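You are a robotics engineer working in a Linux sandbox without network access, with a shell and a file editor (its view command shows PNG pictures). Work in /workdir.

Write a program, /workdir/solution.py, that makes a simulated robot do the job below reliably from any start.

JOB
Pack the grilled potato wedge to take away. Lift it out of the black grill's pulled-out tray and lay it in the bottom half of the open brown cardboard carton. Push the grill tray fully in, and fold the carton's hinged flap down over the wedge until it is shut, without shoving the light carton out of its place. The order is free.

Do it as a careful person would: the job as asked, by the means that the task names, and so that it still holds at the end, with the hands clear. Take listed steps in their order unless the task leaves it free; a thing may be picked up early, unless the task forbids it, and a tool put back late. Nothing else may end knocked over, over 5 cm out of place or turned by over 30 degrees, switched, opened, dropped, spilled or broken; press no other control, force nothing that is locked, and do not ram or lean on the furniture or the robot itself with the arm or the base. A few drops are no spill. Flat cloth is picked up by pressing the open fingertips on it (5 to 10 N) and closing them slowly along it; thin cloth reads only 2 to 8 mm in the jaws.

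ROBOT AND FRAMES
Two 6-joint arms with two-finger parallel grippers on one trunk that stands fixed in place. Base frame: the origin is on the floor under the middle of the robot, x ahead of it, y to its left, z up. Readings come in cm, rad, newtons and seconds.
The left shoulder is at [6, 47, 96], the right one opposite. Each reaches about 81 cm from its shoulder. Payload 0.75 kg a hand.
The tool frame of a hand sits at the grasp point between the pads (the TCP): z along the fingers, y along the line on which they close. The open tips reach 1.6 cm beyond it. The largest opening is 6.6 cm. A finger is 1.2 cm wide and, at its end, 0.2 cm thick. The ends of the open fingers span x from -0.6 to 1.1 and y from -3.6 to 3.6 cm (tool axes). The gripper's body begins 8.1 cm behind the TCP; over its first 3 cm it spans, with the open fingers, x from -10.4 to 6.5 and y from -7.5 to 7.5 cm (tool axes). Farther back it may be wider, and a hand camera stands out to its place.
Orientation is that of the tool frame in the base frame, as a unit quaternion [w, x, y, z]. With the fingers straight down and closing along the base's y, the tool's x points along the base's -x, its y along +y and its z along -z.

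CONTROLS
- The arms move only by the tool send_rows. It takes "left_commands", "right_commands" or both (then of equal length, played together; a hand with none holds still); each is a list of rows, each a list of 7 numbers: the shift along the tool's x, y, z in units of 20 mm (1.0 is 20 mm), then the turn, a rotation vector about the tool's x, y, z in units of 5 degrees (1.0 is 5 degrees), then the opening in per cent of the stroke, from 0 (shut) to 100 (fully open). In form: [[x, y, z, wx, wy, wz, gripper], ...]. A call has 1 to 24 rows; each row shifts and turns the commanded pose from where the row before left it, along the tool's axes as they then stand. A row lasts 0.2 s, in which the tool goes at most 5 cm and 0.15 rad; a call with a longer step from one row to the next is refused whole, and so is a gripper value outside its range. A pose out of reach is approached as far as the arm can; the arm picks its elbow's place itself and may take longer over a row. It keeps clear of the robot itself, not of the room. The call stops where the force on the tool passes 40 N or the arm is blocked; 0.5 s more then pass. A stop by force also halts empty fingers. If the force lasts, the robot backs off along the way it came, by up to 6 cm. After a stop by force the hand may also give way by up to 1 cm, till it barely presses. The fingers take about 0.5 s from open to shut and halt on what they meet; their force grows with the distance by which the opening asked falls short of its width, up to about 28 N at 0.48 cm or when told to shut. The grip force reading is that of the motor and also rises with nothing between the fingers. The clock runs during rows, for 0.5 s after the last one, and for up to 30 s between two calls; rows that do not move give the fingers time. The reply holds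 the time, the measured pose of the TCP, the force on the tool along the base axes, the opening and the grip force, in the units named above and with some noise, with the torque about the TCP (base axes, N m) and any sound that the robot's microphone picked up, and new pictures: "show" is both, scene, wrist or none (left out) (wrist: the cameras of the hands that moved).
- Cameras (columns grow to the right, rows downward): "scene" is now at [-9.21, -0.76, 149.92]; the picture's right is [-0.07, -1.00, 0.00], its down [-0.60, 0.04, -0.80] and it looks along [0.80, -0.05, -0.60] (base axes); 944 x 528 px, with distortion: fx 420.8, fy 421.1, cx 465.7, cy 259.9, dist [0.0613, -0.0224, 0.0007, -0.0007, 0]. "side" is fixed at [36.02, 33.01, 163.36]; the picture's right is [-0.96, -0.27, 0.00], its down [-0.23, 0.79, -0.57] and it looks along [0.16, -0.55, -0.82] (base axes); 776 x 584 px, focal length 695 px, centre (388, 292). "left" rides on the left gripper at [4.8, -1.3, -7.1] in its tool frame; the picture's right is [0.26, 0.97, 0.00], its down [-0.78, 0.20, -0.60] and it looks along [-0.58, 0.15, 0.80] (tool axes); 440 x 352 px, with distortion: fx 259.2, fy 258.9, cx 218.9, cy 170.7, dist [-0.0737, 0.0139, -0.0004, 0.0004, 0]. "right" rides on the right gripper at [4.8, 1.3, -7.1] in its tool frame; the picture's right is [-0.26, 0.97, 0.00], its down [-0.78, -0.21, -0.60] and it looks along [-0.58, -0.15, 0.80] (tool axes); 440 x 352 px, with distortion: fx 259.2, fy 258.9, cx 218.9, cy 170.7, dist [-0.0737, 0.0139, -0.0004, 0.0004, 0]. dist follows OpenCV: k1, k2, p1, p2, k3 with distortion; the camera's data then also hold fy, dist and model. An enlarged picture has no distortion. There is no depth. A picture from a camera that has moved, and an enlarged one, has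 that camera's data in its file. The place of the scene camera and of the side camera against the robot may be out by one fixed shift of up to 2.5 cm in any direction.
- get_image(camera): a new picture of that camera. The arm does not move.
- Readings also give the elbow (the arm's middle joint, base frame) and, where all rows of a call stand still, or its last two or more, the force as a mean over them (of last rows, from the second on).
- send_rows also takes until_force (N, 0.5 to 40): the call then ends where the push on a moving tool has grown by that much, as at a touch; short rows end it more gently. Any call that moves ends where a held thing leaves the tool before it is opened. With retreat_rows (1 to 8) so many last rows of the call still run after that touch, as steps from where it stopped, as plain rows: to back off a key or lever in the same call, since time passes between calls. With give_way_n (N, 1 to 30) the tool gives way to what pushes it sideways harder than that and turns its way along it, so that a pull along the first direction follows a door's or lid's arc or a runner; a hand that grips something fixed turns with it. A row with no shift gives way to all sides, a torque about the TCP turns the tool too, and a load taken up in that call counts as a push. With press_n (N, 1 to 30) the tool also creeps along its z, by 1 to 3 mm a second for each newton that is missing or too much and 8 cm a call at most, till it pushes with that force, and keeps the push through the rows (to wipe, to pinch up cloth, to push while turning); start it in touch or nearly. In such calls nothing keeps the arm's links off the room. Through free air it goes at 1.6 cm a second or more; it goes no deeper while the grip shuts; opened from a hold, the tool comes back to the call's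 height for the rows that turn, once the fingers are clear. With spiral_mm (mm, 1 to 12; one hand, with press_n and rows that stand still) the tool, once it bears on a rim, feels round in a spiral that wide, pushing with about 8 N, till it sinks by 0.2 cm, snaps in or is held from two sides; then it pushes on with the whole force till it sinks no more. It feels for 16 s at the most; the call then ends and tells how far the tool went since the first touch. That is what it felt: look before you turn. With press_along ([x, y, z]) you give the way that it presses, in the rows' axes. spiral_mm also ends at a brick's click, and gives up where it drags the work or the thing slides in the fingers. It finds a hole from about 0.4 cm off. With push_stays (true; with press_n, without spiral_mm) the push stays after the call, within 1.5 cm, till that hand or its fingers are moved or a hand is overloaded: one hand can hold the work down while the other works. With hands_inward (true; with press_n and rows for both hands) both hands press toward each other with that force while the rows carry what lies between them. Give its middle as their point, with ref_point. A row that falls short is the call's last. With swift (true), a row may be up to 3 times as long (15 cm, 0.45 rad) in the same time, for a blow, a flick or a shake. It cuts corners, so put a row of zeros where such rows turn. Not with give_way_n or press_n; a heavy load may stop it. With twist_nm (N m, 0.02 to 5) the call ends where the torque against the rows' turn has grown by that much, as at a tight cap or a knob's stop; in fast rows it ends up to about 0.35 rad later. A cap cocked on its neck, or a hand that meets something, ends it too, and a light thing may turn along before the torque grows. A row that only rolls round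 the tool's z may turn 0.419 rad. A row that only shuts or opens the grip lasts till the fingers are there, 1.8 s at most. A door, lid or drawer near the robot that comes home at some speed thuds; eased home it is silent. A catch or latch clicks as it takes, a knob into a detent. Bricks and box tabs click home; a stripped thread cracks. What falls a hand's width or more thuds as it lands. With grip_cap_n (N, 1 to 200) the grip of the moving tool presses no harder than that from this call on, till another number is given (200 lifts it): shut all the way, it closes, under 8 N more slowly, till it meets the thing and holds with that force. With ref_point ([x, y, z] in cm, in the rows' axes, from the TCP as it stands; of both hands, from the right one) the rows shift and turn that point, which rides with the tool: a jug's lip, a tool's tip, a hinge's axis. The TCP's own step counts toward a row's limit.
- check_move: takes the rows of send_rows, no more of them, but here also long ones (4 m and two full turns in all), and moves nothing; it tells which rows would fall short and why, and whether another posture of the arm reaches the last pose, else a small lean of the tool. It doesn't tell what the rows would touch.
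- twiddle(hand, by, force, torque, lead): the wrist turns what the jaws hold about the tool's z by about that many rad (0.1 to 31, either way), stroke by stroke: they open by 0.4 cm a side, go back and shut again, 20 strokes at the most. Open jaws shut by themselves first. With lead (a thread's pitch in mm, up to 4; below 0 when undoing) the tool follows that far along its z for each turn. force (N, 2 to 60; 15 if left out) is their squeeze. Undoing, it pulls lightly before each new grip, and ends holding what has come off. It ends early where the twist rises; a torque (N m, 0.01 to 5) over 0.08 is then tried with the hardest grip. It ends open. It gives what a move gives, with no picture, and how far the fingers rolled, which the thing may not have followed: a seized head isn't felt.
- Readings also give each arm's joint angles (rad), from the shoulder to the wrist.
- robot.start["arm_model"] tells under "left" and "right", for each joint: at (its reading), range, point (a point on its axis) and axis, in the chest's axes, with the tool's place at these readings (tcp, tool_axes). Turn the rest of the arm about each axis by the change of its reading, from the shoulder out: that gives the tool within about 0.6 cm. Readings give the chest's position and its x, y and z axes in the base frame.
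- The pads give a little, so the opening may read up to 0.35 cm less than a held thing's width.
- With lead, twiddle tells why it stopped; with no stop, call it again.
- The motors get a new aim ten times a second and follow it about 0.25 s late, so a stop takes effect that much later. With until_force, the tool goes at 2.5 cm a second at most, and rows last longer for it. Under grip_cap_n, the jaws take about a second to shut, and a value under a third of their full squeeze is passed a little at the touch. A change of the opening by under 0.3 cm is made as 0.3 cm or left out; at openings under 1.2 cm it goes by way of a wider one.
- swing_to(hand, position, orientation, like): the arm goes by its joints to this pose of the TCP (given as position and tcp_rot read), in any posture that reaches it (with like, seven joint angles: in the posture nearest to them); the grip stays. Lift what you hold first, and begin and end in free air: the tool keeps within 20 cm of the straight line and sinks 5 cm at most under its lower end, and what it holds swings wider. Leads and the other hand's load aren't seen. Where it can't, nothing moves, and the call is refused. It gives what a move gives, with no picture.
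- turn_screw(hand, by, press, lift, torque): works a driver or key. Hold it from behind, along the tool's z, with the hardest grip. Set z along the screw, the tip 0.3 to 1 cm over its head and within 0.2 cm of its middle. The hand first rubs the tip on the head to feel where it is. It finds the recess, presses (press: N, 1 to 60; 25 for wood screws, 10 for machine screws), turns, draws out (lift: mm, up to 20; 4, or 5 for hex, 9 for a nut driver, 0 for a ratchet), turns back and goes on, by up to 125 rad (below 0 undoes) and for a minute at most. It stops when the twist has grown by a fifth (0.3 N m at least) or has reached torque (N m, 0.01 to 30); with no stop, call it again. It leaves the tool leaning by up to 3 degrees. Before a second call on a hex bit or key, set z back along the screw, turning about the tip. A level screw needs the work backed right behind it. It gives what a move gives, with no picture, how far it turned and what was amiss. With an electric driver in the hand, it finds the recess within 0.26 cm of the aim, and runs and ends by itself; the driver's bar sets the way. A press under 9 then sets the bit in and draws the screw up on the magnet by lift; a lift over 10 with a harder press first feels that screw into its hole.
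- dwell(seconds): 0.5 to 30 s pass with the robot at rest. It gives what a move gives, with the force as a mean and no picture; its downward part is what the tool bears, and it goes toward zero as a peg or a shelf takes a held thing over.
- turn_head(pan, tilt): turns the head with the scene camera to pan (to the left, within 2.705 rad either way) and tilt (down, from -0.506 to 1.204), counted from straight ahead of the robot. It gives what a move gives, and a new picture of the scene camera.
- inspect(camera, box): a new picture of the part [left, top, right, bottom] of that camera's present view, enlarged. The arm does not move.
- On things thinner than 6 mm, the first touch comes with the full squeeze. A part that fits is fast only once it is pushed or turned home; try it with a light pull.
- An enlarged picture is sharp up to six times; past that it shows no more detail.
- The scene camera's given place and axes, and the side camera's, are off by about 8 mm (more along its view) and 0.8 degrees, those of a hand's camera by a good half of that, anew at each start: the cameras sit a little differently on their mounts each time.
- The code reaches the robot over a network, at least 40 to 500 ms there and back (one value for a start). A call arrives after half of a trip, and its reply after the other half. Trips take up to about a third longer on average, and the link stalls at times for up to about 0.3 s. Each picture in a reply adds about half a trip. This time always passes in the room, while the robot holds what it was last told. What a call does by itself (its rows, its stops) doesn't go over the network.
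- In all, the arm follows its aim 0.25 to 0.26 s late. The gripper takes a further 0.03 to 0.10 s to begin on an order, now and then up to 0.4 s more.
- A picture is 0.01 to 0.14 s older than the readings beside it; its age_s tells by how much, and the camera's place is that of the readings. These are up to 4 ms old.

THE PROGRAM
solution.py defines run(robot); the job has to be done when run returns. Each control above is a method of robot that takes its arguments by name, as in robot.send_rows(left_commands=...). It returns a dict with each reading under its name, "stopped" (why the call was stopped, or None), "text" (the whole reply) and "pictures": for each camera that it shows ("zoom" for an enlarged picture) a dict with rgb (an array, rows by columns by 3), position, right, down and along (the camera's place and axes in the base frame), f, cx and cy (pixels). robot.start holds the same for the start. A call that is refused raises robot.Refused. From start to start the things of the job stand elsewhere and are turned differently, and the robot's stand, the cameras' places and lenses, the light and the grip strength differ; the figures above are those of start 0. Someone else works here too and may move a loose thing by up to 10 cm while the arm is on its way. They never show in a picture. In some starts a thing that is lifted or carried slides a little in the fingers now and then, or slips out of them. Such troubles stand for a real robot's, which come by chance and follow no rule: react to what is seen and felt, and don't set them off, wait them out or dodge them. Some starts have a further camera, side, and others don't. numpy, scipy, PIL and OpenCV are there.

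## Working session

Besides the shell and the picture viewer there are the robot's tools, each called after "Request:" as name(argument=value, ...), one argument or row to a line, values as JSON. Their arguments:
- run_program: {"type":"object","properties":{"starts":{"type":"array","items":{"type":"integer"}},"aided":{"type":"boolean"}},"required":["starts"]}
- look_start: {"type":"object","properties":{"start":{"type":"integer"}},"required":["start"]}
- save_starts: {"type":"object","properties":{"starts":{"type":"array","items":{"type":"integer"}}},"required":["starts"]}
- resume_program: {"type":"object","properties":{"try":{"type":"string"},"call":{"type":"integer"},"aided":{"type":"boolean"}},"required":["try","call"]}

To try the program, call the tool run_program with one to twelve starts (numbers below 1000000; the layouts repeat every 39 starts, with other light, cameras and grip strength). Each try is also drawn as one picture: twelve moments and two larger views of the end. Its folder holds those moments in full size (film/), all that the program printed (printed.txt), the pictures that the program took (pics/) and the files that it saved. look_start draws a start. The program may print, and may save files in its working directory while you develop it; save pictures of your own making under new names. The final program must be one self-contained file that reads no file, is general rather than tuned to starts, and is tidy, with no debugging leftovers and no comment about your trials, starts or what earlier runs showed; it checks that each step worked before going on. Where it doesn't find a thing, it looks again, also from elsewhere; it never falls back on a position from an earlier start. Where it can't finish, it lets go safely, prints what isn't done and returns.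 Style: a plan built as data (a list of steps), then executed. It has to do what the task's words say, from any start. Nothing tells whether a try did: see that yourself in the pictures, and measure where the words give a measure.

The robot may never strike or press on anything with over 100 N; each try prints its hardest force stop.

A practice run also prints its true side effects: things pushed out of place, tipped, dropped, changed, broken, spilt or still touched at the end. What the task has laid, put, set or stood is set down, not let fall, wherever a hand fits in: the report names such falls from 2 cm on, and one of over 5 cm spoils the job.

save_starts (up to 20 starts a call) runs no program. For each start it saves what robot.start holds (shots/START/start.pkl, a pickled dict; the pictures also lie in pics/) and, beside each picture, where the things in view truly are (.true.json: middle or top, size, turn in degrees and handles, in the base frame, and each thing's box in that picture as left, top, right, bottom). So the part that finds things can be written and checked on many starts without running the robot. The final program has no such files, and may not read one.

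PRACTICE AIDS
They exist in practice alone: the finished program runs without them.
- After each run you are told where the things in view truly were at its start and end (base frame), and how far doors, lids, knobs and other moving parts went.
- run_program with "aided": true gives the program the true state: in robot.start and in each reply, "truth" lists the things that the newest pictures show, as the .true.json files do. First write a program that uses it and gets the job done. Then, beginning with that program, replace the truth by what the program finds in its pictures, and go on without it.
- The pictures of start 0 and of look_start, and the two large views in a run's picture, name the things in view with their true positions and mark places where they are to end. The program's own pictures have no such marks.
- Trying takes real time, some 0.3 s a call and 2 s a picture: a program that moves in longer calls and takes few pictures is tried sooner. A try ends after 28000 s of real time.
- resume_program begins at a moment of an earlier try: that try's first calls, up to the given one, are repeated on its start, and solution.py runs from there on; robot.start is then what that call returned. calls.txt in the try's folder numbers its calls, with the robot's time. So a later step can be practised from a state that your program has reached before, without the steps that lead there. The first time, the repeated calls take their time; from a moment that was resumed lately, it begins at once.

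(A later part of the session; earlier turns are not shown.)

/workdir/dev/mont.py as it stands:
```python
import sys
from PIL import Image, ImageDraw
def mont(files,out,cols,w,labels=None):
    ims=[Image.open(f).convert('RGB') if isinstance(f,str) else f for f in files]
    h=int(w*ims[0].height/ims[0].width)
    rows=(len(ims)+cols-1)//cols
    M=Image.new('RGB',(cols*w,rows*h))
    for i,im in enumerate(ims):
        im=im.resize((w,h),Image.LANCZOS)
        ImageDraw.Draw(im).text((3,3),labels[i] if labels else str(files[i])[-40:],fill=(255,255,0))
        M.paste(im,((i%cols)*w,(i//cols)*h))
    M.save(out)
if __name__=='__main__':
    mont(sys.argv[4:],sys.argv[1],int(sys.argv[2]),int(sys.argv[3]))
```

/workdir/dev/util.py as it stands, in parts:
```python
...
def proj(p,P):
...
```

View /workdir/dev/m1.png

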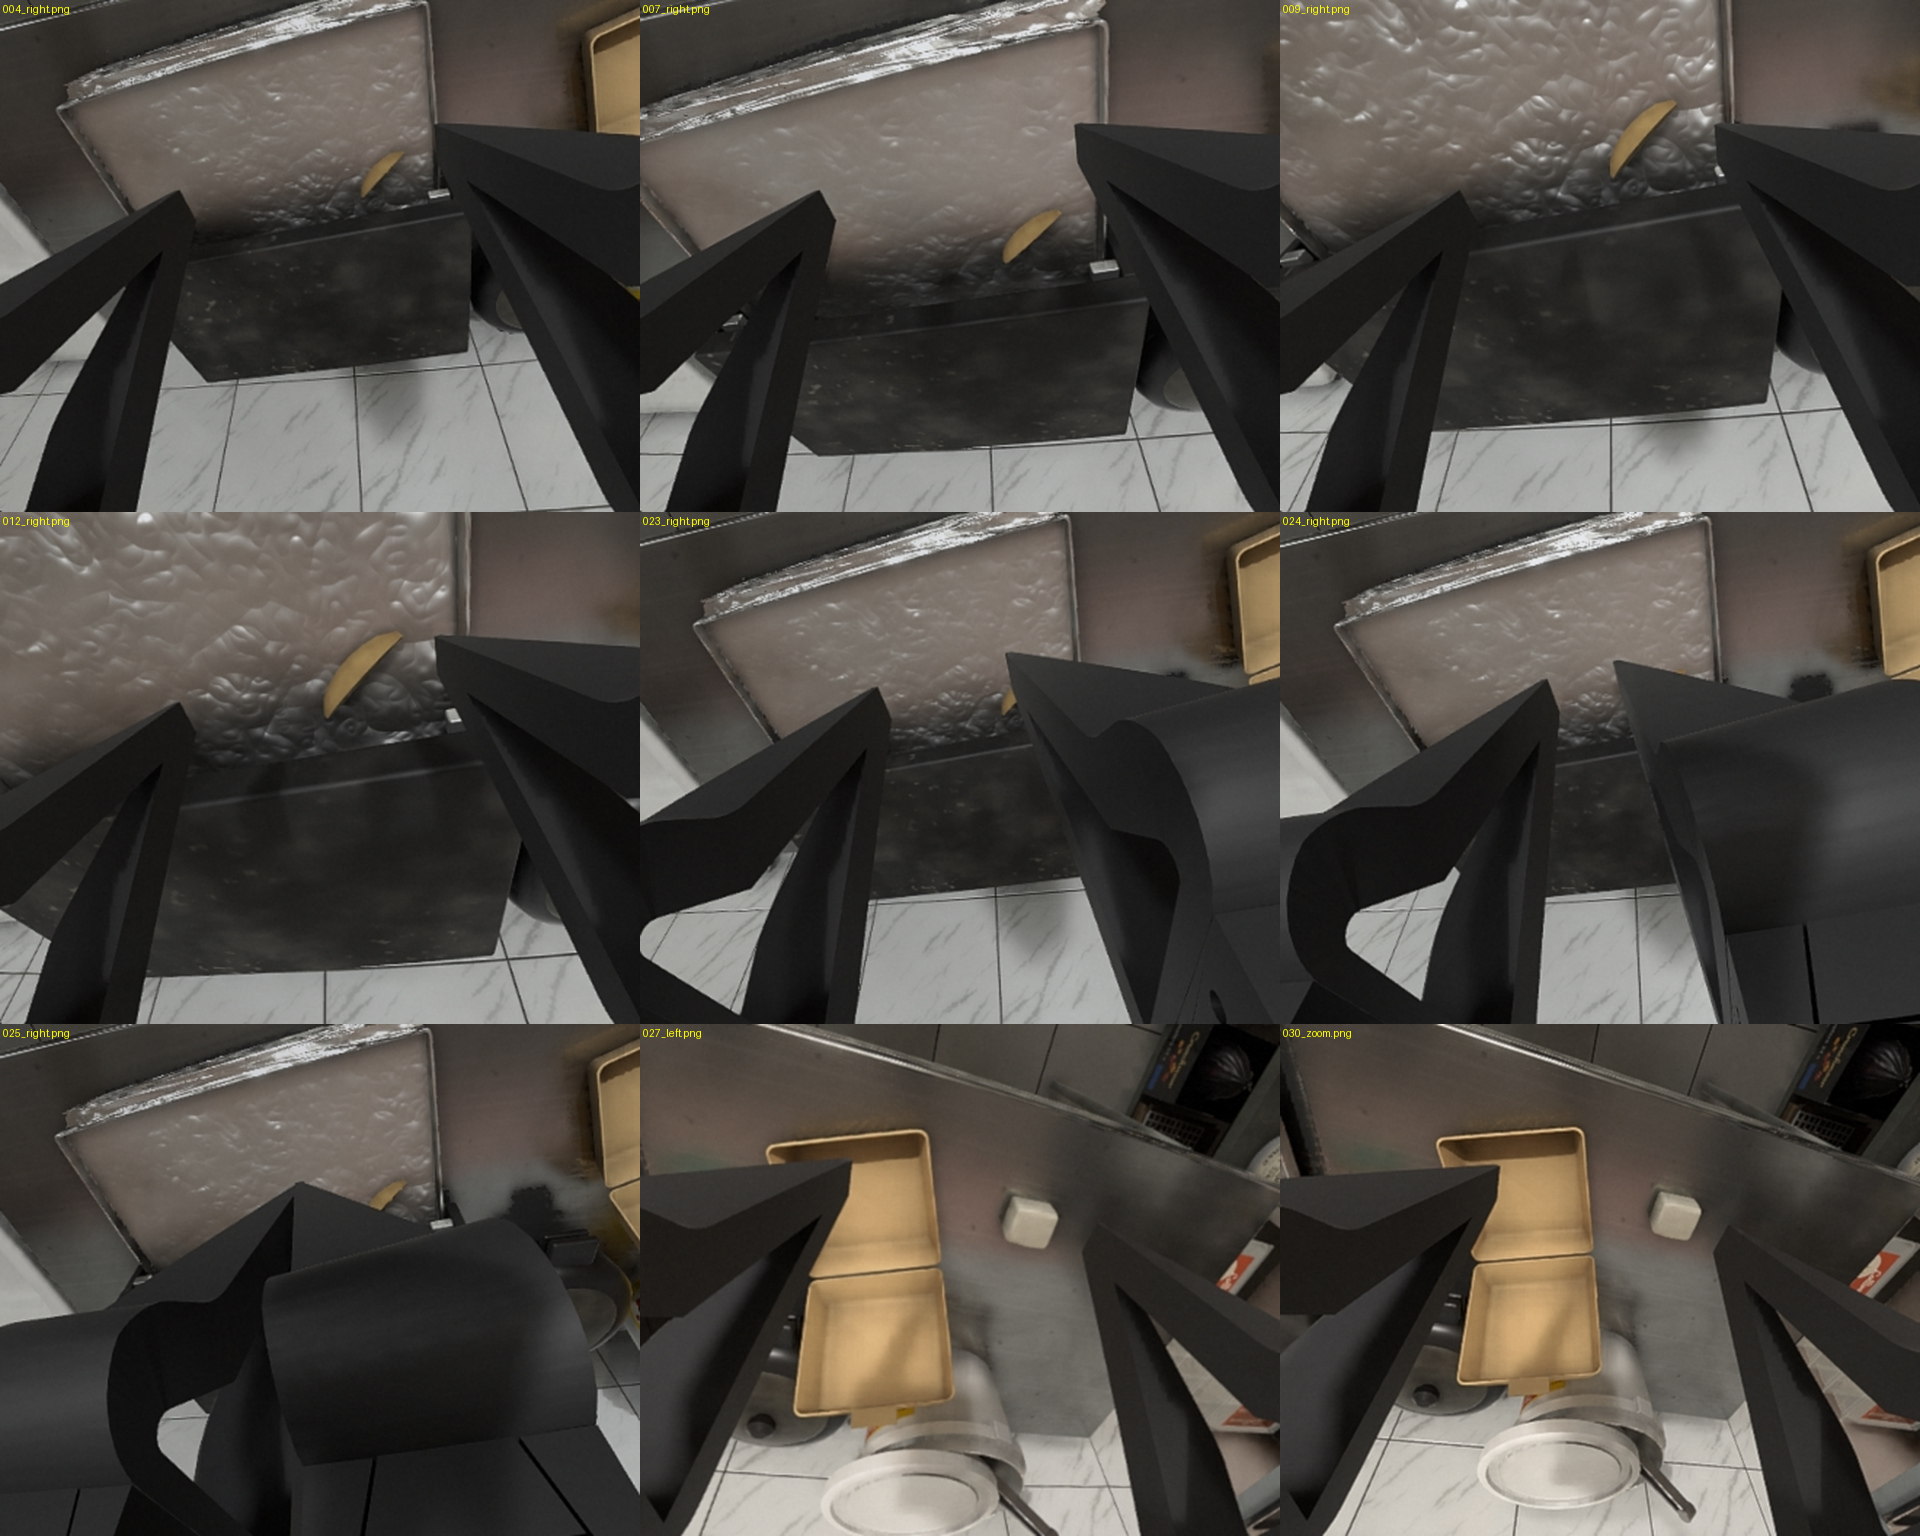

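View /workdir/dev/m2.png

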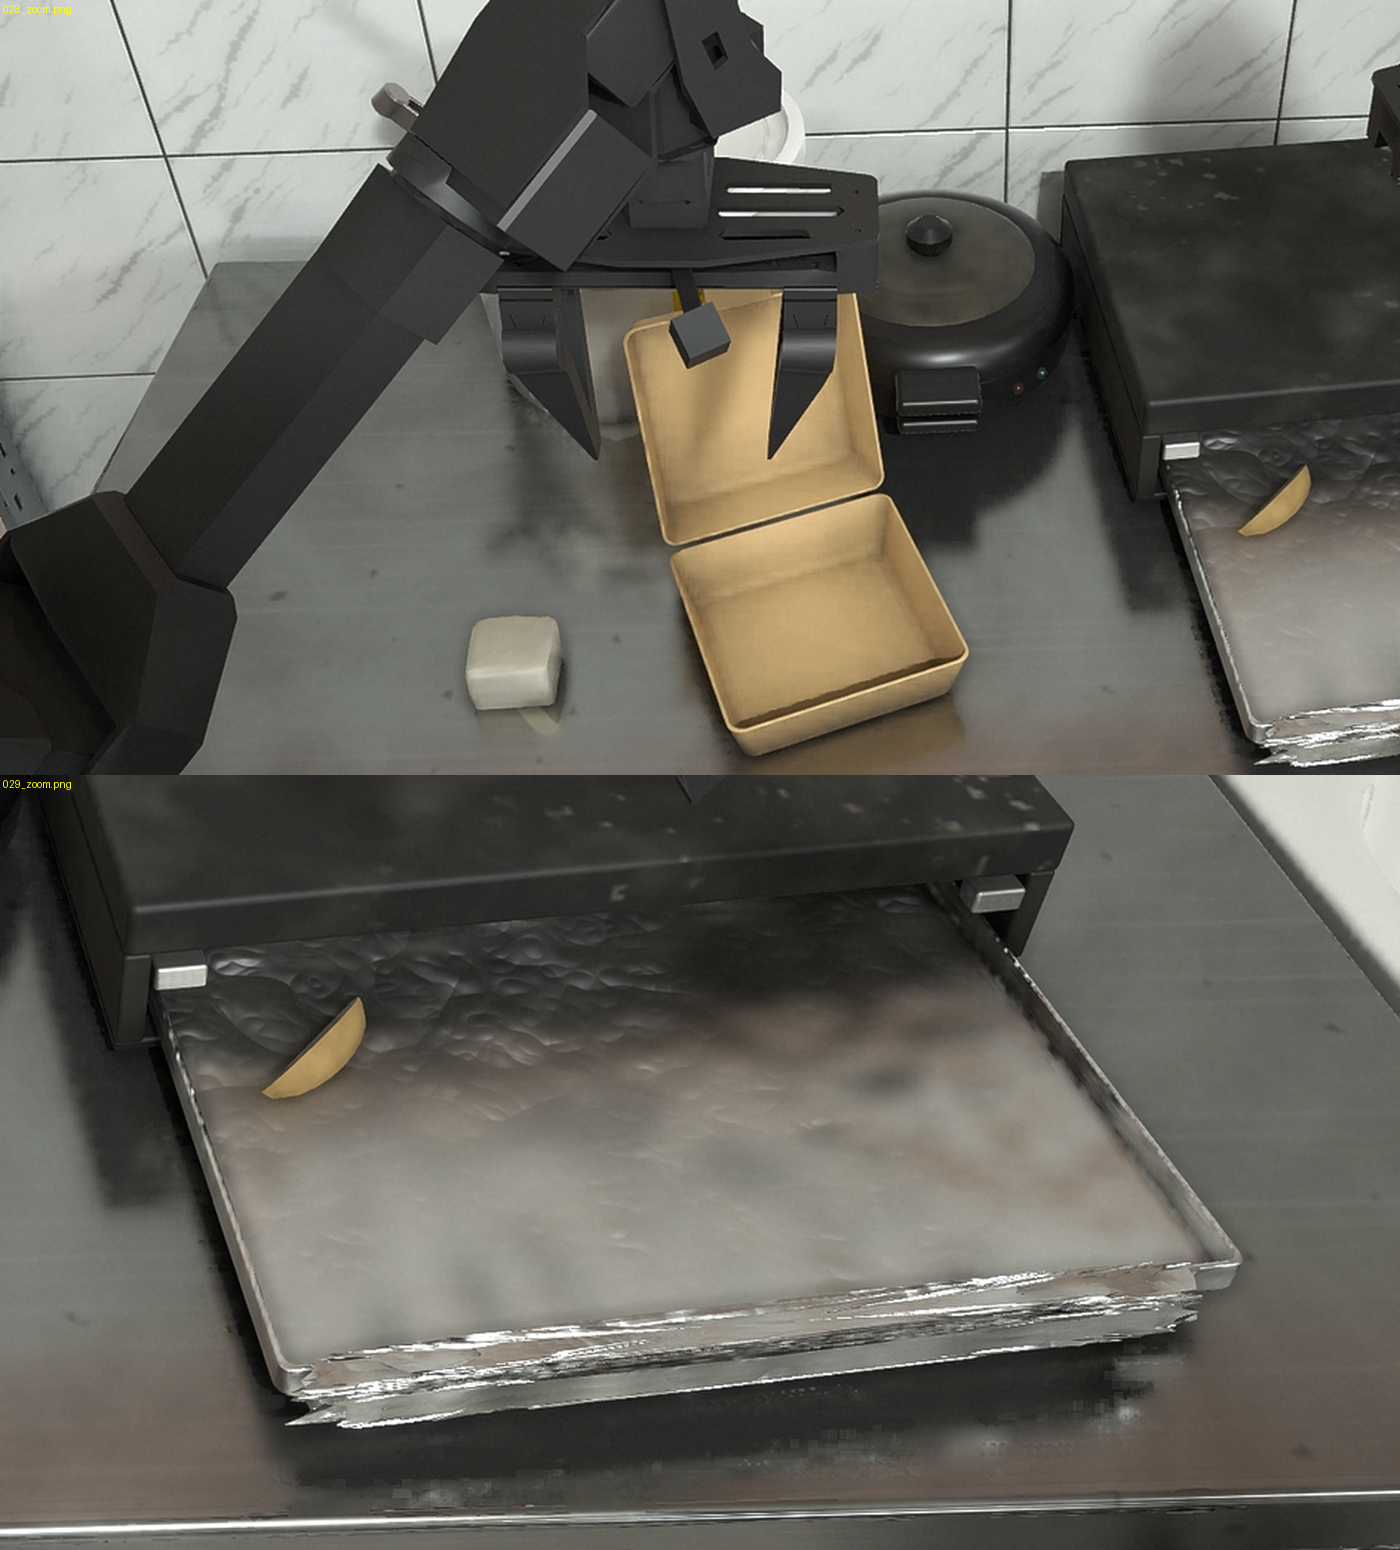

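```bash
cd /workdir; cat > dev/lib0.py <<'E'
import numpy as np, os, sys, pickle, time
from scipy.spatial.transform import Rotation as Rot
np.set_printoptions(precision=2,suppress=True,linewidth=170)
Z=np.array([0,0,1.])
DOWN=np.diag([-1.,1,-1])
def Rz(a): return Rot.from_rotvec([0,0,a]).as_matrix()
def pose(r,h):
    w,x,y,z=r[h+'_tcp_rot']
    return np.array(r[h+'_position'],float),Rot.from_quat([x,y,z,w]).as_matrix()
def rows(p0,R0,p1,R1,g,step=3.0,turn=0.12):
    rv=Rot.from_matrix(R0.T@R1).as_rotvec()
    n=max(1,int(np.ceil(max(np.linalg.norm(p1-p0)/step,np.linalg.norm(rv)/turn))))
    out=[];R=R0
    for i in range(n):
        out.append([*(R.T@(p1-p0)/n/2),*(np.degrees(rv)/n/5),g])
        R=R@Rot.from_rotvec(rv/n).as_matrix()
    return [[float(v) for v in r] for r in out]
def orient(yaw,lean=0,az=0):
    """yaw: direction of tool -x; lean: tips towards azimuth az"""
    return Rot.from_rotvec(lean*np.array([np.sin(az),-np.cos(az),0])).as_matrix()@Rz(yaw)@DOWN
class Bot:
    def __init__(s,robot):
        s.robot=robot;s.r=robot.start;s.cmd={h:pose(s.r,h) for h in('left','right')};s.g={'left':100,'right':100};s.log=[]
    def T(s,name=None):
        T={}
        for t in s.r.get('truth',[]):
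            T['floor' if 'top' in t else t['name']]=t
        return T if name is None else T.get(name)
    def keep(s,r,tag=''):
        s.r=r;s.log.append((tag,r));return r
    def go(s,h,p,R=None,g=None,step=3.0,tag='',**kw):
        p0,R0=s.cmd[h];p=np.array(p,float);R=R0 if R is None else R
        if g is not None:s.g[h]=g
        rs=rows(p0,R0,p,R,s.g[h],step)
        show=kw.pop('show','none')
        while rs:
            r=s.keep(s.robot.send_rows(**{h+'_commands':rs[:24]},show=show if len(rs)<=24 else 'none',**kw),tag);rs=rs[24:]
            if r['stopped']:break
        s.cmd[h]=(p,R)
        pm,Rm=pose(r,h)
        extra=[l for l in r['text'].split('\n') if not l.startswith(('left_','right_','chest','head','clock','right j','left j'))]
        print(tag,h,r['clock'],'at',pm,'err',pm-p,np.degrees(Rot.from_matrix(Rm@R.T).as_rotvec()),'F',r[h+'_ft_force'],'w',r[h+'_width'],r[h+'_grip_force'],r['stopped'],extra or '')
        if r['stopped']:s.cmd[h]=(pm,Rm)
        return r
    def by(s,h,d,**kw): return s.go(h,s.cmd[h][0]+d,**kw)
    def zoom(s,P,half,cam='scene',tag='zoom'):
        sys.path.insert(0,'/workdir/dev');from util import proj
        p=s.lastpic(cam);u=proj(p,P)[0];H,W=p['rgb'].shape[:2]
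        hw=half*p['f']/np.linalg.norm(np.array(P)-p['position']);hh=hw*H/W
        hw=max(hw,hw*W/H*0.75);hh=hw*H/W
        b=[max(0,u[0]-hw),max(0,u[1]-hh),min(W,u[0]+hw),min(H,u[1]+hh)]
        return s.keep(s.robot.inspect(camera=cam,box=[int(v) for v in b]),tag)
    def lastpic(s,cam):
        for t,r in s.log[::-1]:
            if cam in r.get('pictures',{}):return r['pictures'][cam]
        return s.robot.start['pictures'][cam]
    def save(s): pickle.dump([('start',s.robot.start)]+s.log,open('log.pkl','wb'))
E
cat > solution.py <<'E'
import sys; sys.path.insert(0,'/workdir/dev')
from lib0 import *
def run(robot):
    b=Bot(robot);T=b.T()
    w=T['potato wedge'];lid=T['burger box lid'];box=np.array(T['floor']['top']);tray=T['grill tray']
    wc=np.array(w['centre']);yaw=np.radians((w['yaw']+90)%180-90)
    R=orient(yaw)
    b.go('right',wc+[0,0,14],R,show='wrist',tag='above')
    b.go('right',wc+[0,0,6],R,g=70,show='wrist',tag='above')
    for z in (3,2,1.5,1.0,0.6,0.2,-0.2):
        b.go('right',wc+[0,0,z],R,show='wrist',tag=f'down{z}',step=1)
    b.zoom(wc,8)
    b.go('right',wc+[0,0,1.0],R,tag='up')
    b.go('right',wc+[0,0,1.0],R,g=0,grip_cap_n=5,show='wrist',tag='grip')
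    b.zoom(wc,8)
    b.go('right',wc+[0,0,5],R,show='wrist',tag='lift');print(b.T('potato wedge'))
    b.zoom(wc+[0,0,4],8)
    b.go('right',wc+[0,0,8],R,tag='lift')
    R=orient(np.radians(-66))
    b.go('right',[box[0],box[1]-2,wc[2]+8],R,show='both',tag='over');print(b.T('potato wedge'))
    for z in (4,2.5,2.0):
        b.go('right',[box[0],box[1]-2,box[2]+z],R,show='wrist',tag='lower',step=1);print(b.T('potato wedge'))
    b.zoom(box,12)
    b.go('right',b.cmd['right'][0],g=50,tag='open',show='wrist');print(b.T('potato wedge'))
    b.by('right',[0,0,20],tag='out',show='both');print(b.T('potato wedge'),b.T('floor'))
    H=np.array(lid['pivot']);f=box-H;f[2]=0;f/=np.linalg.norm(f)
    def P(th,u,n):
        th=np.radians(th);return H+u*(np.cos(th)*f+np.sin(th)*Z)+n*(-np.sin(th)*f+np.cos(th)*Z)
    R=orient(np.arctan2(-f[1],-f[0]),np.radians(15),np.radians(60))
    tip=R[:,2]*1.6
    p=P(110,10,7)-tip
    b.go('right',[box[0],box[1],104],orient(0.6),g=0,tag='x')
    b.go('right',[p[0],p[1],104],R,g=0,tag='behind')
    b.go('right',p,R,show='both',tag='behind')
    for th in (110,100,90,80,70,60,50,40,30,20,10,5,0,-3,-6):
        b.go('right',P(th,10,4.3 if th>30 else 3.8)-tip,R,show='scene',tag=f'th{th}',step=0.7)
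        print('     lid',b.T('burger box lid')['now'],b.T('floor'))
        if th in(90,40,0): b.zoom(box+[0,0,8],16)
    b.by('right',[0,0,10],show='both',tag='off');print('     lid',b.T('burger box lid')['now'],b.T('floor'))
    b.zoom(box,12)
    h=np.array(tray['handles'][0]);ax=np.array(tray['axis'])
    R=orient(0.07)
    b.go('right',h+ax*4+[0,0,15],R,tag='tray')
    b.go('right',h+ax*4+[0,0,0.5],R,tag='tray',show='both')
    for d in (2,1,0,-1,-2,-4,-8,-12,-15,-16,-17,-18):
        b.go('right',h+ax*d+[0,0,0.3],R,tag=f'push{d}',step=0.7,show='wrist');print('    tray',b.T('grill tray'))
    b.zoom(h-ax*17,25)
    b.by('right',ax*4);b.by('right',[0,0,15],show='both')
    b.save()
E
```

```text
(no output)
```

Request:
run_program(
  starts=[5],
  aided=true,
)

```text
start 5: the program ran to its end; ended at 77 s after 63 calls; force stops 2, the hardest at 40 N; side effects: none; picture: runs/003_start5/film.png
truly, at the start (base frame, cm): potato wedge middle [43.3, -39.1, 82.7], turned 0.0 degrees; burger box top [33.9, -6.5, 80.2], turned 24.0 degrees; grill tray middle [40.2, -35.2, 82.2], slid to 17.0 (shut 0.0, open 19.0); burger box lid middle [29.3, 3.8, 89.0], turned to 110.2 degrees (shut 0.0, open 165.0); mince toast middle [43.0, 77.0, 97.8], turned -20.0 degrees; glass plate middle [43.0, 77.0, 96.7], turned -90.0 degrees; baking tray middle [53.5, 77.5, 96.2], turned 0.0 degrees; party grill middle [61.5, -34.0, 84.6], turned -86.0 degrees; tongs middle [62.1, 77.9, 97.5], turned -20.0 degrees; white cheese piece middle [38.0, 20.0, 81.5], turned -90.0 degrees; food box middle [62.8, 78.5, 98.9], turned 0.0 degrees; burger box middle [33.9, -6.5, 81.8], turned 24.0 degrees; olive tongs middle [66.6, 20.4, 90.7], turned -85.0 degrees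; tongs arm middle [64.1, 79.6, 97.4], turned to -0.0 degrees (shut 0.0, open 15.0)
truly, at the end (base frame, cm): potato wedge middle [34.8, -9.5, 81.1], turned -65.0 degrees; burger box top [35.1, -8.6, 80.2], turned 26.0 degrees; grill tray middle [57.2, -34.0, 82.2], slid to 0.0 (shut 0.0, open 19.0); burger box lid middle [35.2, -8.6, 86.2], turned to -0.0 degrees (shut 0.0, open 165.0); party grill middle [61.5, -34.0, 84.6], turned -86.0 degrees; burger box middle [35.1, -8.6, 81.8], turned 26.0 degrees; mince toast middle [43.0, 77.0, 97.8], turned -20.0 degrees; glass plate middle [43.0, 77.0, 96.7], turned -90.0 degrees; baking tray middle [53.5, 77.5, 96.2], turned 0.0 degrees; waffle iron lid middle [63.2, -3.5, 86.5], turned to -0.0 degrees (shut 0.0, open 84.0); tongs middle [62.1, 77.9, 97.5], turned -20.0 degrees; waffle iron middle [62.8, -3.5, 83.0], turned -90.0 degrees; white cheese piece middle [38.0, 20.0, 81.5], turned -90.0 degrees; grill cord middle [55.2, -38.6, 58.5]; food box middle [62.8, 78.5, 98.9], turned 0.0 degrees; olive tongs middle [66.6, 20.4, 90.7], turned -85.0 degrees
truly, parts that move: grill tray slides from 0 (shut) to 190 (open) mm: 170 at the start, -0 to 171.5 on the way, 0 at the end; burger box lid turns from 0 (shut) to 165 (open) degrees: 110.2 at the start, -0 to 113.6 on the way, -0 at the end; tongs arm turns from 0 (shut) to 15 (open) degrees: -0 at the start, -0 to -0 on the way, -0 at the end; waffle iron lid turns from 0 (shut) to 84 (open) degrees: -0 at the start, -0 to -0 on the way, -0 at the end; olive tongs arm turns from 0 (shut) to 7 (open) degrees: -0 at the start, -0 to -0 on the way, -0 at the end
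] F [-15.0, -2.8, 1.2] w 0.0 8.8 None 
    tray {'name': 'grill tray', 'centre': [53.4, -34.3, 82.2], 'handles': [[43.2, -35.3, 83.2]], 'moves': 'slides', 'axis': [-1.0, -0.07, 0.0], 'now': 3.85, 'shut_open': [0.0, 19.0]}
push-15 right 70.4 at [ 44.75 -34.97  83.66] err [-0.35  0.18  0.16] [0.23 0.12 0.12] F [-15.4, -2.6, 1.3] w 0.0 8.6 None 
    tray {'name': 'grill tray', 'centre': [56.3, -34.1, 82.2], 'handles': [[46.1, -35.1, 83.2]], 'moves': 'slides', 'axis': [-1.0, -0.07, 0.0], 'now': 0.91, 'shut_open': [0.0, 19.0]}
push-16 right 71.4 at [ 45.65 -34.91  83.62] err [-0.45  0.17  0.12] [0.22 0.24 0.12] F [-20.3, -4.6, 4.7] w 0.0 8.4 None ['heard: thud']
    tray {'name': 'grill tray', 'centre': [57.2, -34.0, 82.2], 'handles': [[47.0, -35.0, 83.2]], 'moves': 'slides', 'axis': [-1.0, -0.07, 0.0], 'now': -0.0, 'shut_open': [0.0, 19.0]}
push-17 right 72.6 at [ 45.69 -35.01  83.67] err [-1.41  0.    0.17] [-0.31  2.17  0.35] F [-0.4, -1.9, 5.1] w 0.0 0.1 stopped in row 2 (right hand): the force on the tool passed its limit at 40 N (the readings are from after the stop); the commanded pose is now the measured one ['stops so far: 1, the hardest at 40 N', 'stopped in row 2 (right hand): the force on the tool passed its limit at 40 N (the readings are from after the stop); the commanded pose is now the measured one']
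    tray {'name': 'grill tray', 'centre': [57.2, -34.0, 82.2], 'handles': [[47.0, -35.0, 83.2]], 'moves': 'slides', 'axis': [-1.0, -0.07, 0.0], 'now': -0.0, 'shut_open': [0.0, 19.0]}
push-18 right 74.0 at [ 45.69 -35.01  83.7 ] err [-2.41 -0.07  0.2 ] [-0.56  2.85  0.57] F [3.3, 0.9, 5.7] w 0.0 0.1 stopped in row 4 (right hand): the force on the tool passed its limit at 40 N (the readings are from after the stop); the commanded pose is now the measured one ['stops so far: 2, the hardest at 40 N', 'stopped in row 4 (right hand): the force on the tool passed its limit at 40 N (the readings are from after the stop); the commanded pose is now the measured one']
    tray {'name': 'grill tray', 'centre': [57.2, -34.0, 82.2], 'handles': [[47.0, -35.0, 83.2]], 'moves': 'slides', 'axis': [-1.0, -0.07, 0.0], 'now': -0.0, 'shut_open': [0.0, 19.0]}
 right 75.1 at [ 41.85 -35.46  83.13] err [ 0.16 -0.17 -0.57] [-0.24  0.45  0.12] F [15.3, 3.2, -3.3] w 0.0 0.0 None ['stops so far: 2, the hardest at 40 N']
 right 76.7 at [ 41.59 -35.31  97.64] err [-0.1  -0.02 -1.06] [-0.25  0.68  0.12] F [-1.6, -0.7, -7.7] w 0.0 0.0 None ['stops so far: 2, the hardest at 40 N']
```

```bash
cd /workdir; cut -c1-230 runs/003_start5/printed.txt | grep -v "^    tray" | head -90; grep "^    tray" runs/003_start5/printed.txt | grep -o "'now': [-0-9.]*" | tr '\n' ' '; ls runs/003_start5/pics/*zoom.png
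```

```text
above right 2.0 at [ 43.5  -38.81  97.24] err [0.2  0.29 0.54] [ 0.23 -0.23 -0.23] F [2.5, 1.6, 6.4] w 6.6 0.1 None 
above right 3.2 at [ 43.65 -38.81  89.11] err [0.35 0.29 0.41] [ 0.34 -0.46 -0.23] F [3.7, 0.8, 6.7] w 4.6 0.1 None 
down3 right 4.4 at [ 43.54 -38.89  86.21] err [0.24 0.21 0.51] [ 0.34 -0.46 -0.11] F [3.5, 1.8, 5.9] w 4.6 0.0 None 
down2 right 5.2 at [ 43.47 -38.89  85.15] err [0.17 0.21 0.45] [ 0.34 -0.46 -0.11] F [3.5, 0.8, 6.3] w 4.6 0.0 None 
down1.5 right 6.0 at [ 43.52 -38.87  84.64] err [0.22 0.23 0.44] [ 0.34 -0.57 -0.11] F [3.0, 2.0, 6.7] w 4.6 0.0 None 
down1.0 right 6.8 at [ 43.56 -38.89  84.13] err [0.26 0.21 0.43] [ 0.34 -0.46 -0.11] F [3.0, 0.9, 5.6] w 4.6 0.0 None 
down0.6 right 7.6 at [ 43.55 -38.88  83.79] err [0.25 0.22 0.49] [ 0.34 -0.57 -0.11] F [3.3, 2.5, 5.7] w 4.6 0.1 None 
down0.2 right 8.4 at [ 43.63 -38.92  83.68] err [0.33 0.18 0.78] [ 0.46 -0.92 -0.23] F [3.7, 1.4, 11.1] w 4.6 0.0 None 
down-0.2 right 9.2 at [ 43.88 -38.9   83.67] err [0.58 0.2  1.17] [ 0.57 -1.49 -0.23] F [5.8, 1.1, 18.1] w 4.6 0.5 None 
up right 10.2 at [ 43.51 -38.91  83.64] err [ 0.21  0.19 -0.06] [ 0.46 -0.46 -0.11] F [0.8, 1.4, 1.1] w 4.58 0.1 None 
grip right 13.4 at [ 43.28 -39.04  83.67] err [-0.02  0.06 -0.03] [ 0.23  0.23 -0.23] F [2.9, 0.0, 4.4] w 1.58 6.9 None 
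lift right 14.5 at [ 42.87 -39.13  86.53] err [-0.43 -0.03 -1.17] [-0.11  1.49 -0.23] F [-1.7, 0.5, -9.0] w 1.52 3.8 None 
{'name': 'potato wedge', 'centre': [42.8, -39.0, 85.5], 'size': [6.8, 1.7, 1.5], 'yaw': -2.0, 'tilt': 6, 'foot_top_z': [84.7, 86.4]}
lift right 15.4 at [ 42.81 -39.12  89.41] err [-0.49 -0.02 -1.29] [ 0.    1.6  -0.11] F [-1.8, 0.8, -9.3] w 1.52 4.3 None 
over right 18.2 at [33.86 -8.72 90.7 ] err [-0.04 -0.22  0.  ] [-0.06 -0.1   0.34] F [-10.7, -14.6, -2.8] w 1.5 3.9 None 
{'name': 'potato wedge', 'centre': [33.3, -7.8, 89.6], 'size': [6.8, 1.7, 1.5], 'yaw': -68.0, 'tilt': 11, 'foot_top_z': [88.6, 90.6]}
lower right 20.2 at [34.08 -8.38 84.72] err [0.18 0.12 0.52] [ 0.26 -0.44  0.24] F [1.3, 4.8, 5.3] w 1.47 3.7 None 
{'name': 'potato wedge', 'centre': [33.6, -7.5, 83.6], 'size': [6.8, 1.7, 1.5], 'yaw': -68.0, 'tilt': 11, 'foot_top_z': [82.6, 84.7]}
lower right 21.4 at [34.13 -8.37 83.2 ] err [0.23 0.13 0.5 ] [ 0.26 -0.44  0.08] F [2.2, 4.1, 5.7] w 1.47 4.0 None 
{'name': 'potato wedge', 'centre': [33.6, -7.5, 82.1], 'size': [6.8, 1.7, 1.5], 'yaw': -68.0, 'tilt': 11, 'foot_top_z': [81.1, 83.2]}
lower right 22.2 at [34.09 -8.43 82.69] err [0.19 0.07 0.49] [ 0.26 -0.44  0.08] F [2.6, 4.0, 5.9] w 1.47 3.4 None 
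{'name': 'potato wedge', 'centre': [33.6, -7.5, 81.6], 'size': [6.8, 1.7, 1.5], 'yaw': -68.0, 'tilt': 11, 'foot_top_z': [80.5, 82.6]}
open right 23.8 at [34.05 -8.42 82.61] err [0.15 0.08 0.41] [ 0.32 -0.35  0.08] F [3.4, 7.3, 0.9] w 3.28 0.0 None 
{'name': 'potato wedge', 'centre': [33.6, -7.5, 81.1], 'size': [6.8, 1.7, 1.5], 'yaw': -68.0, 'tilt': 0, 'foot_top_z': [80.4, 81.9]}
out right 25.8 at [ 33.87  -8.43 100.46] err [-0.03  0.07 -1.74] [-1.5   0.84  0.18] F [-0.4, -1.5, -8.3] w 3.28 0.0 None 
{'name': 'potato wedge', 'centre': [33.6, -7.5, 81.1], 'size': [6.8, 1.7, 1.5], 'yaw': -68.0, 'tilt': 0, 'foot_top_z': [80.4, 81.9]} {'name': 'burger box', 'top': [33.9, -6.5, 80.2], 'size': [10.8, 10.8], 'yaw': 24.0}
x right 29.5 at [ 34.02  -6.6  103.99] err [ 0.12 -0.1  -0.01] [-0.15 -0.29 -0.55] F [-13.8, -21.2, -11.1] w 0.0 8.6 None 
behind right 32.5 at [ 27.09   8.18 103.96] err [ 0.2  -0.08 -0.04] [-0.34 -0.44 -0.69] F [-3.2, -8.7, -1.0] w 0.0 8.6 None 
behind right 33.8 at [26.91  8.04 90.19] err [ 0.02 -0.22 -1.96] [-2.26  0.42 -0.01] F [9.3, 27.3, 1.9] w 0.0 9.5 None 
th110 right 35.3 at [27.93  5.84 91.14] err [-0.   -0.11 -1.93] [-2.3   0.35 -0.28] F [9.8, 26.2, 0.5] w 0.0 8.7 None 
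     lid 111.1 {'name': 'burger box', 'top': [35.0, -7.9, 80.2], 'size': [10.8, 10.8], 'yaw': 26.0}
th100 right 36.5 at [28.58  4.66 92.49] err [ 0.04  0.07 -1.76] [-1.95  0.25 -0.17] F [9.3, 23.4, 0.5] w 0.0 8.6 None 
     lid 105.4 {'name': 'burger box', 'top': [35.1, -7.9, 80.2], 'size': [10.8, 10.8], 'yaw': 26.0}
th90 right 37.7 at [29.26  3.17 93.29] err [ 0.03  0.11 -1.86] [-2.08  0.47 -0.16] F [10.0, 23.8, 1.8] w 0.0 8.4 None 
     lid 97.6 {'name': 'burger box', 'top': [35.1, -8.0, 80.2], 'size': [10.8, 10.8], 'yaw': 27.0}
th80 right 39.0 at [30.03  1.49 93.92] err [ 0.06  0.07 -1.82] [-2.08  0.48 -0.25] F [10.2, 22.0, 1.9] w 0.0 8.6 None 
     lid 88.6 {'name': 'burger box', 'top': [35.1, -8.0, 80.2], 'size': [10.8, 10.8], 'yaw': 27.0}
th70 right 40.2 at [30.82 -0.25 94.33] err [ 0.08  0.04 -1.68] [-2.01  0.58 -0.3 ] F [10.6, 20.8, 2.5] w 0.0 8.4 None 
     lid 80.0 {'name': 'burger box', 'top': [35.1, -8.0, 80.2], 'size': [10.8, 10.8], 'yaw': 27.0}
th60 right 41.5 at [31.58 -1.89 94.45] err [ 0.06  0.13 -1.51] [-1.85  0.61 -0.28] F [10.3, 18.7, 2.4] w 0.0 8.8 None 
     lid 71.8 {'name': 'burger box', 'top': [35.1, -8.0, 80.2], 'size': [10.8, 10.8], 'yaw': 27.0}
th50 right 42.7 at [32.34 -3.59 94.25] err [ 0.06  0.13 -1.32] [-1.8   0.69 -0.11] F [9.5, 18.5, 2.0] w 0.0 8.4 None 
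     lid 59.9 {'name': 'burger box', 'top': [35.1, -8.0, 80.2], 'size': [10.8, 10.8], 'yaw': 27.0}
th40 right 43.9 at [33.11 -5.26 93.54] err [ 0.11  0.06 -1.33] [-1.8   0.69 -0.11] F [10.3, 17.2, 1.4] w 0.0 9.0 None 
     lid 46.6 {'name': 'burger box', 'top': [35.1, -8.0, 80.2], 'size': [10.8, 10.8], 'yaw': 27.0}
th30 right 45.4 at [33.74 -6.88 92.11] err [-0.03  0.14 -1.33] [-1.65  0.73 -0.1 ] F [10.5, 16.6, -0.3] w 0.0 8.8 None 
     lid 30.7 {'name': 'burger box', 'top': [35.1, -8.0, 80.2], 'size': [10.8, 10.8], 'yaw': 27.0}
th20 right 46.6 at [34.39 -8.21 90.94] err [ 0.07  0.03 -1.2 ] [-1.57  0.84 -0.24] F [10.7, 15.8, -0.3] w 0.0 8.7 None 
     lid 17.7 {'name': 'burger box', 'top': [35.1, -8.0, 80.2], 'size': [10.8, 10.8], 'yaw': 27.0}
th10 right 47.8 at [34.83 -9.32 89.55] err [ 0.07 -0.08 -1.07] [-1.38  0.7  -0.15] F [10.6, 14.2, -0.8] w 0.0 8.1 None 
     lid 6.1 {'name': 'burger box', 'top': [35.1, -8.0, 80.2], 'size': [10.8, 10.8], 'yaw': 27.0}
th5 right 48.8 at [34.98 -9.68 88.99] err [ 0.03 -0.04 -0.81] [-1.25  0.48 -0.16] F [8.9, 12.0, 0.0] w 0.0 9.0 None 
     lid 1.9 {'name': 'burger box', 'top': [35.1, -8.0, 80.2], 'size': [10.8, 10.8], 'yaw': 27.0}
th0 right 49.9 at [35.12 -9.78 88.69] err [ 0.02  0.2  -0.26] [-0.55  0.29 -0.04] F [7.5, 11.7, 4.7] w 0.0 9.0 None 
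     lid -0.0 {'name': 'burger box', 'top': [35.1, -8.0, 80.2], 'size': [10.8, 10.8], 'yaw': 27.0}
th-3 right 50.8 at [35.17 -9.75 88.68] err [-0.    0.4   0.26] [-0.06 -0.02 -0.11] F [4.7, 10.6, 9.3] w 0.0 8.6 None 
     lid -0.0 {'name': 'burger box', 'top': [35.2, -8.0, 80.2], 'size': [10.8, 10.8], 'yaw': 27.0}
th-6 right 51.6 at [35.23 -9.74 88.66] err [-0.01  0.55  0.78] [ 0.51 -0.41 -0.02] F [3.1, 8.6, 13.1] w 0.0 8.2 None 
     lid -0.0 {'name': 'burger box', 'top': [35.2, -8.0, 80.2], 'size': [10.8, 10.8], 'yaw': 27.0}
off right 53.0 at [ 35.29 -10.38  96.3 ] err [ 0.05 -0.09 -1.58] [-1.64  1.15 -0.21] F [-0.7, -1.9, -7.5] w 0.0 8.9 None 
     lid -0.0 {'name': 'burger box', 'top': [35.1, -8.6, 80.2], 'size': [10.8, 10.8], 'yaw': 26.0}
tray right 57.1 at [ 26.3  -36.18  98.09] err [ 0.2   0.3  -0.11] [-0.11 -0.23  0.46] F [10.0, 6.9, 1.5] w 0.0 8.8 None 
tray right 58.7 at [ 26.37 -36.27  84.31] err [0.27 0.21 0.61] [ 0.37 -0.79  0.12] F [2.8, 1.5, 7.1] w 0.0 8.8 None 
push2 right 60.0 at [ 27.7  -36.36  83.59] err [-0.4  -0.02  0.09] [-0.11 -0.    0.  ] F [-10.5, -3.2, 4.0] w 0.0 8.7 None 
push1 right 61.0 at [ 28.87 -36.22  83.63] err [-0.23  0.05  0.13] [ 0.13 -0.34 -0.11] F [-12.1, -3.8, 1.5] w 0.0 8.6 None 
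push0 right 62.0 at [ 29.75 -36.13  83.61] err [-0.35  0.07  0.11] [ 0.12 -0.23  0.12] F [-13.4, -3.7, 0.0] w 0.0 8.7 None 
push-1 right 63.0 at [ 30.77 -36.03  83.61] err [-0.33  0.1   0.11] [ 0.24 -0.22  0.  ] F [-12.1, -4.4, -0.1] w 0.0 8.8 None 
push-2 right 64.0 at [ 31.76 -36.02  83.67] err [-0.34  0.04  0.17] [ 0.23 -0.11  0.12] F [-13.2, -2.6, -0.3] w 0.0 8.8 None 
push-4 right 65.2 at [ 33.95 -35.84  83.65] err [-0.15  0.08  0.15] [ 0.24 -0.34  0.  ] F [-12.6, -3.6, 2.2] w 0.0 9.2 None 
push-8 right 67.0 at [ 37.92 -35.51  83.62] err [-0.18  0.13  0.12] [ 0.24 -0.22  0.  ] F [-14.0, -2.4, 2.6] w 0.0 8.9 None 
push-12 right 68.8 at [ 41.83 -35.22  83.65] err [-0.27  0.14  0.15] [ 0.23 -0.11  0.  ] F [-15.0, -2.8, 1.2] w 0.0 8.8 None 
push-15 right 70.4 at [ 44.75 -34.97  83.66] err [-0.35  0.18  0.16] [0.23 0.12 0.12] F [-15.4, -2.6, 1.3] w 0.0 8.6 None 
push-16 right 71.4 at [ 45.65 -34.91  83.62] err [-0.45  0.17  0.12] [0.22 0.24 0.12] F [-20.3, -4.6, 4.7] w 0.0 8.4 None ['heard: thud']
push-17 right 72.6 at [ 45.69 -35.01  83.67] err [-1.41  0.    0.17] [-0.31  2.17  0.35] F [-0.4, -1.9, 5.1] w 0.0 0.1 stopped in row 2 (right hand): the force on the tool passed its limit at 40 N (the readings are from after the 
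push-18 right 74.0 at [ 45.69 -35.01  83.7 ] err [-2.41 -0.07  0.2 ] [-0.56  2.85  0.57] F [3.3, 0.9, 5.7] w 0.0 0.1 stopped in row 4 (right hand): the force on the tool passed its limit at 40 N (the readings are from after the st
 right 75.1 at [ 41.85 -35.46  83.13] err [ 0.16 -0.17 -0.57] [-0.24  0.45  0.12] F [15.3, 3.2, -3.3] w 0.0 0.0 None ['stops so far: 2, the hardest at 40 N']
 right 76.7 at [ 41.59 -35.31  97.64] err [-0.1  -0.02 -1.06] [-0.25  0.68  0.12] F [-1.6, -0.7, -7.7] w 0.0 0.0 None ['stops so far: 2, the hardest at 40 N']
'now': 17.15 'now': 16.85 'now': 15.98 'now': 14.93 'now': 13.96 'now': 11.77 'now': 7.75 'now': 3.85 'now': 0.91 'now': -0.0 'now': -0.0 'now': -0.0 runs/003_start5/pics/011_zoom.png
runs/003_start5/pics/015_zoom.png
runs/003_start5/pics/017_zoom.png
runs/003_start5/pics/023_zoom.png
runs/003_start5/pics/034_zoom.png
runs/003_start5/pics/040_zoom.png
runs/003_start5/pics/046_zoom.png
runs/003_start5/pics/050_zoom.png
runs/003_start5/pics/067_zoom.png
```

View /workdir/runs/003_start5/film.png

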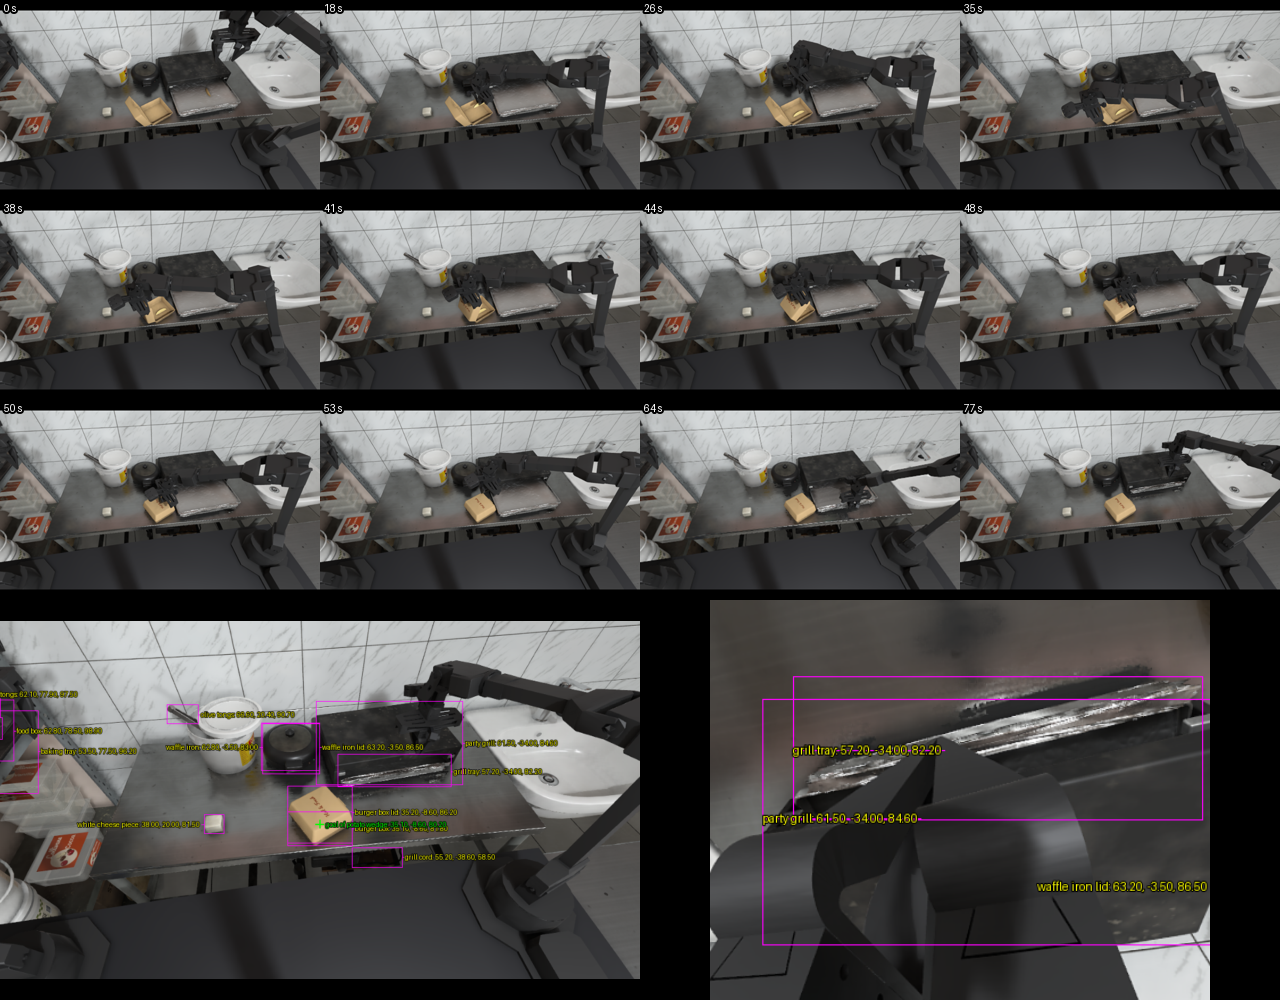

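```bash
cd /workdir/runs/003_start5/pics; python3 ../../../dev/mont.py ../../../dev/m1.png 3 640 *zoom.png; python3 ../../../dev/mont.py ../../../dev/m2.png 4 480 $(ls *_right.png | head -20)
```

```text
(no output)
```

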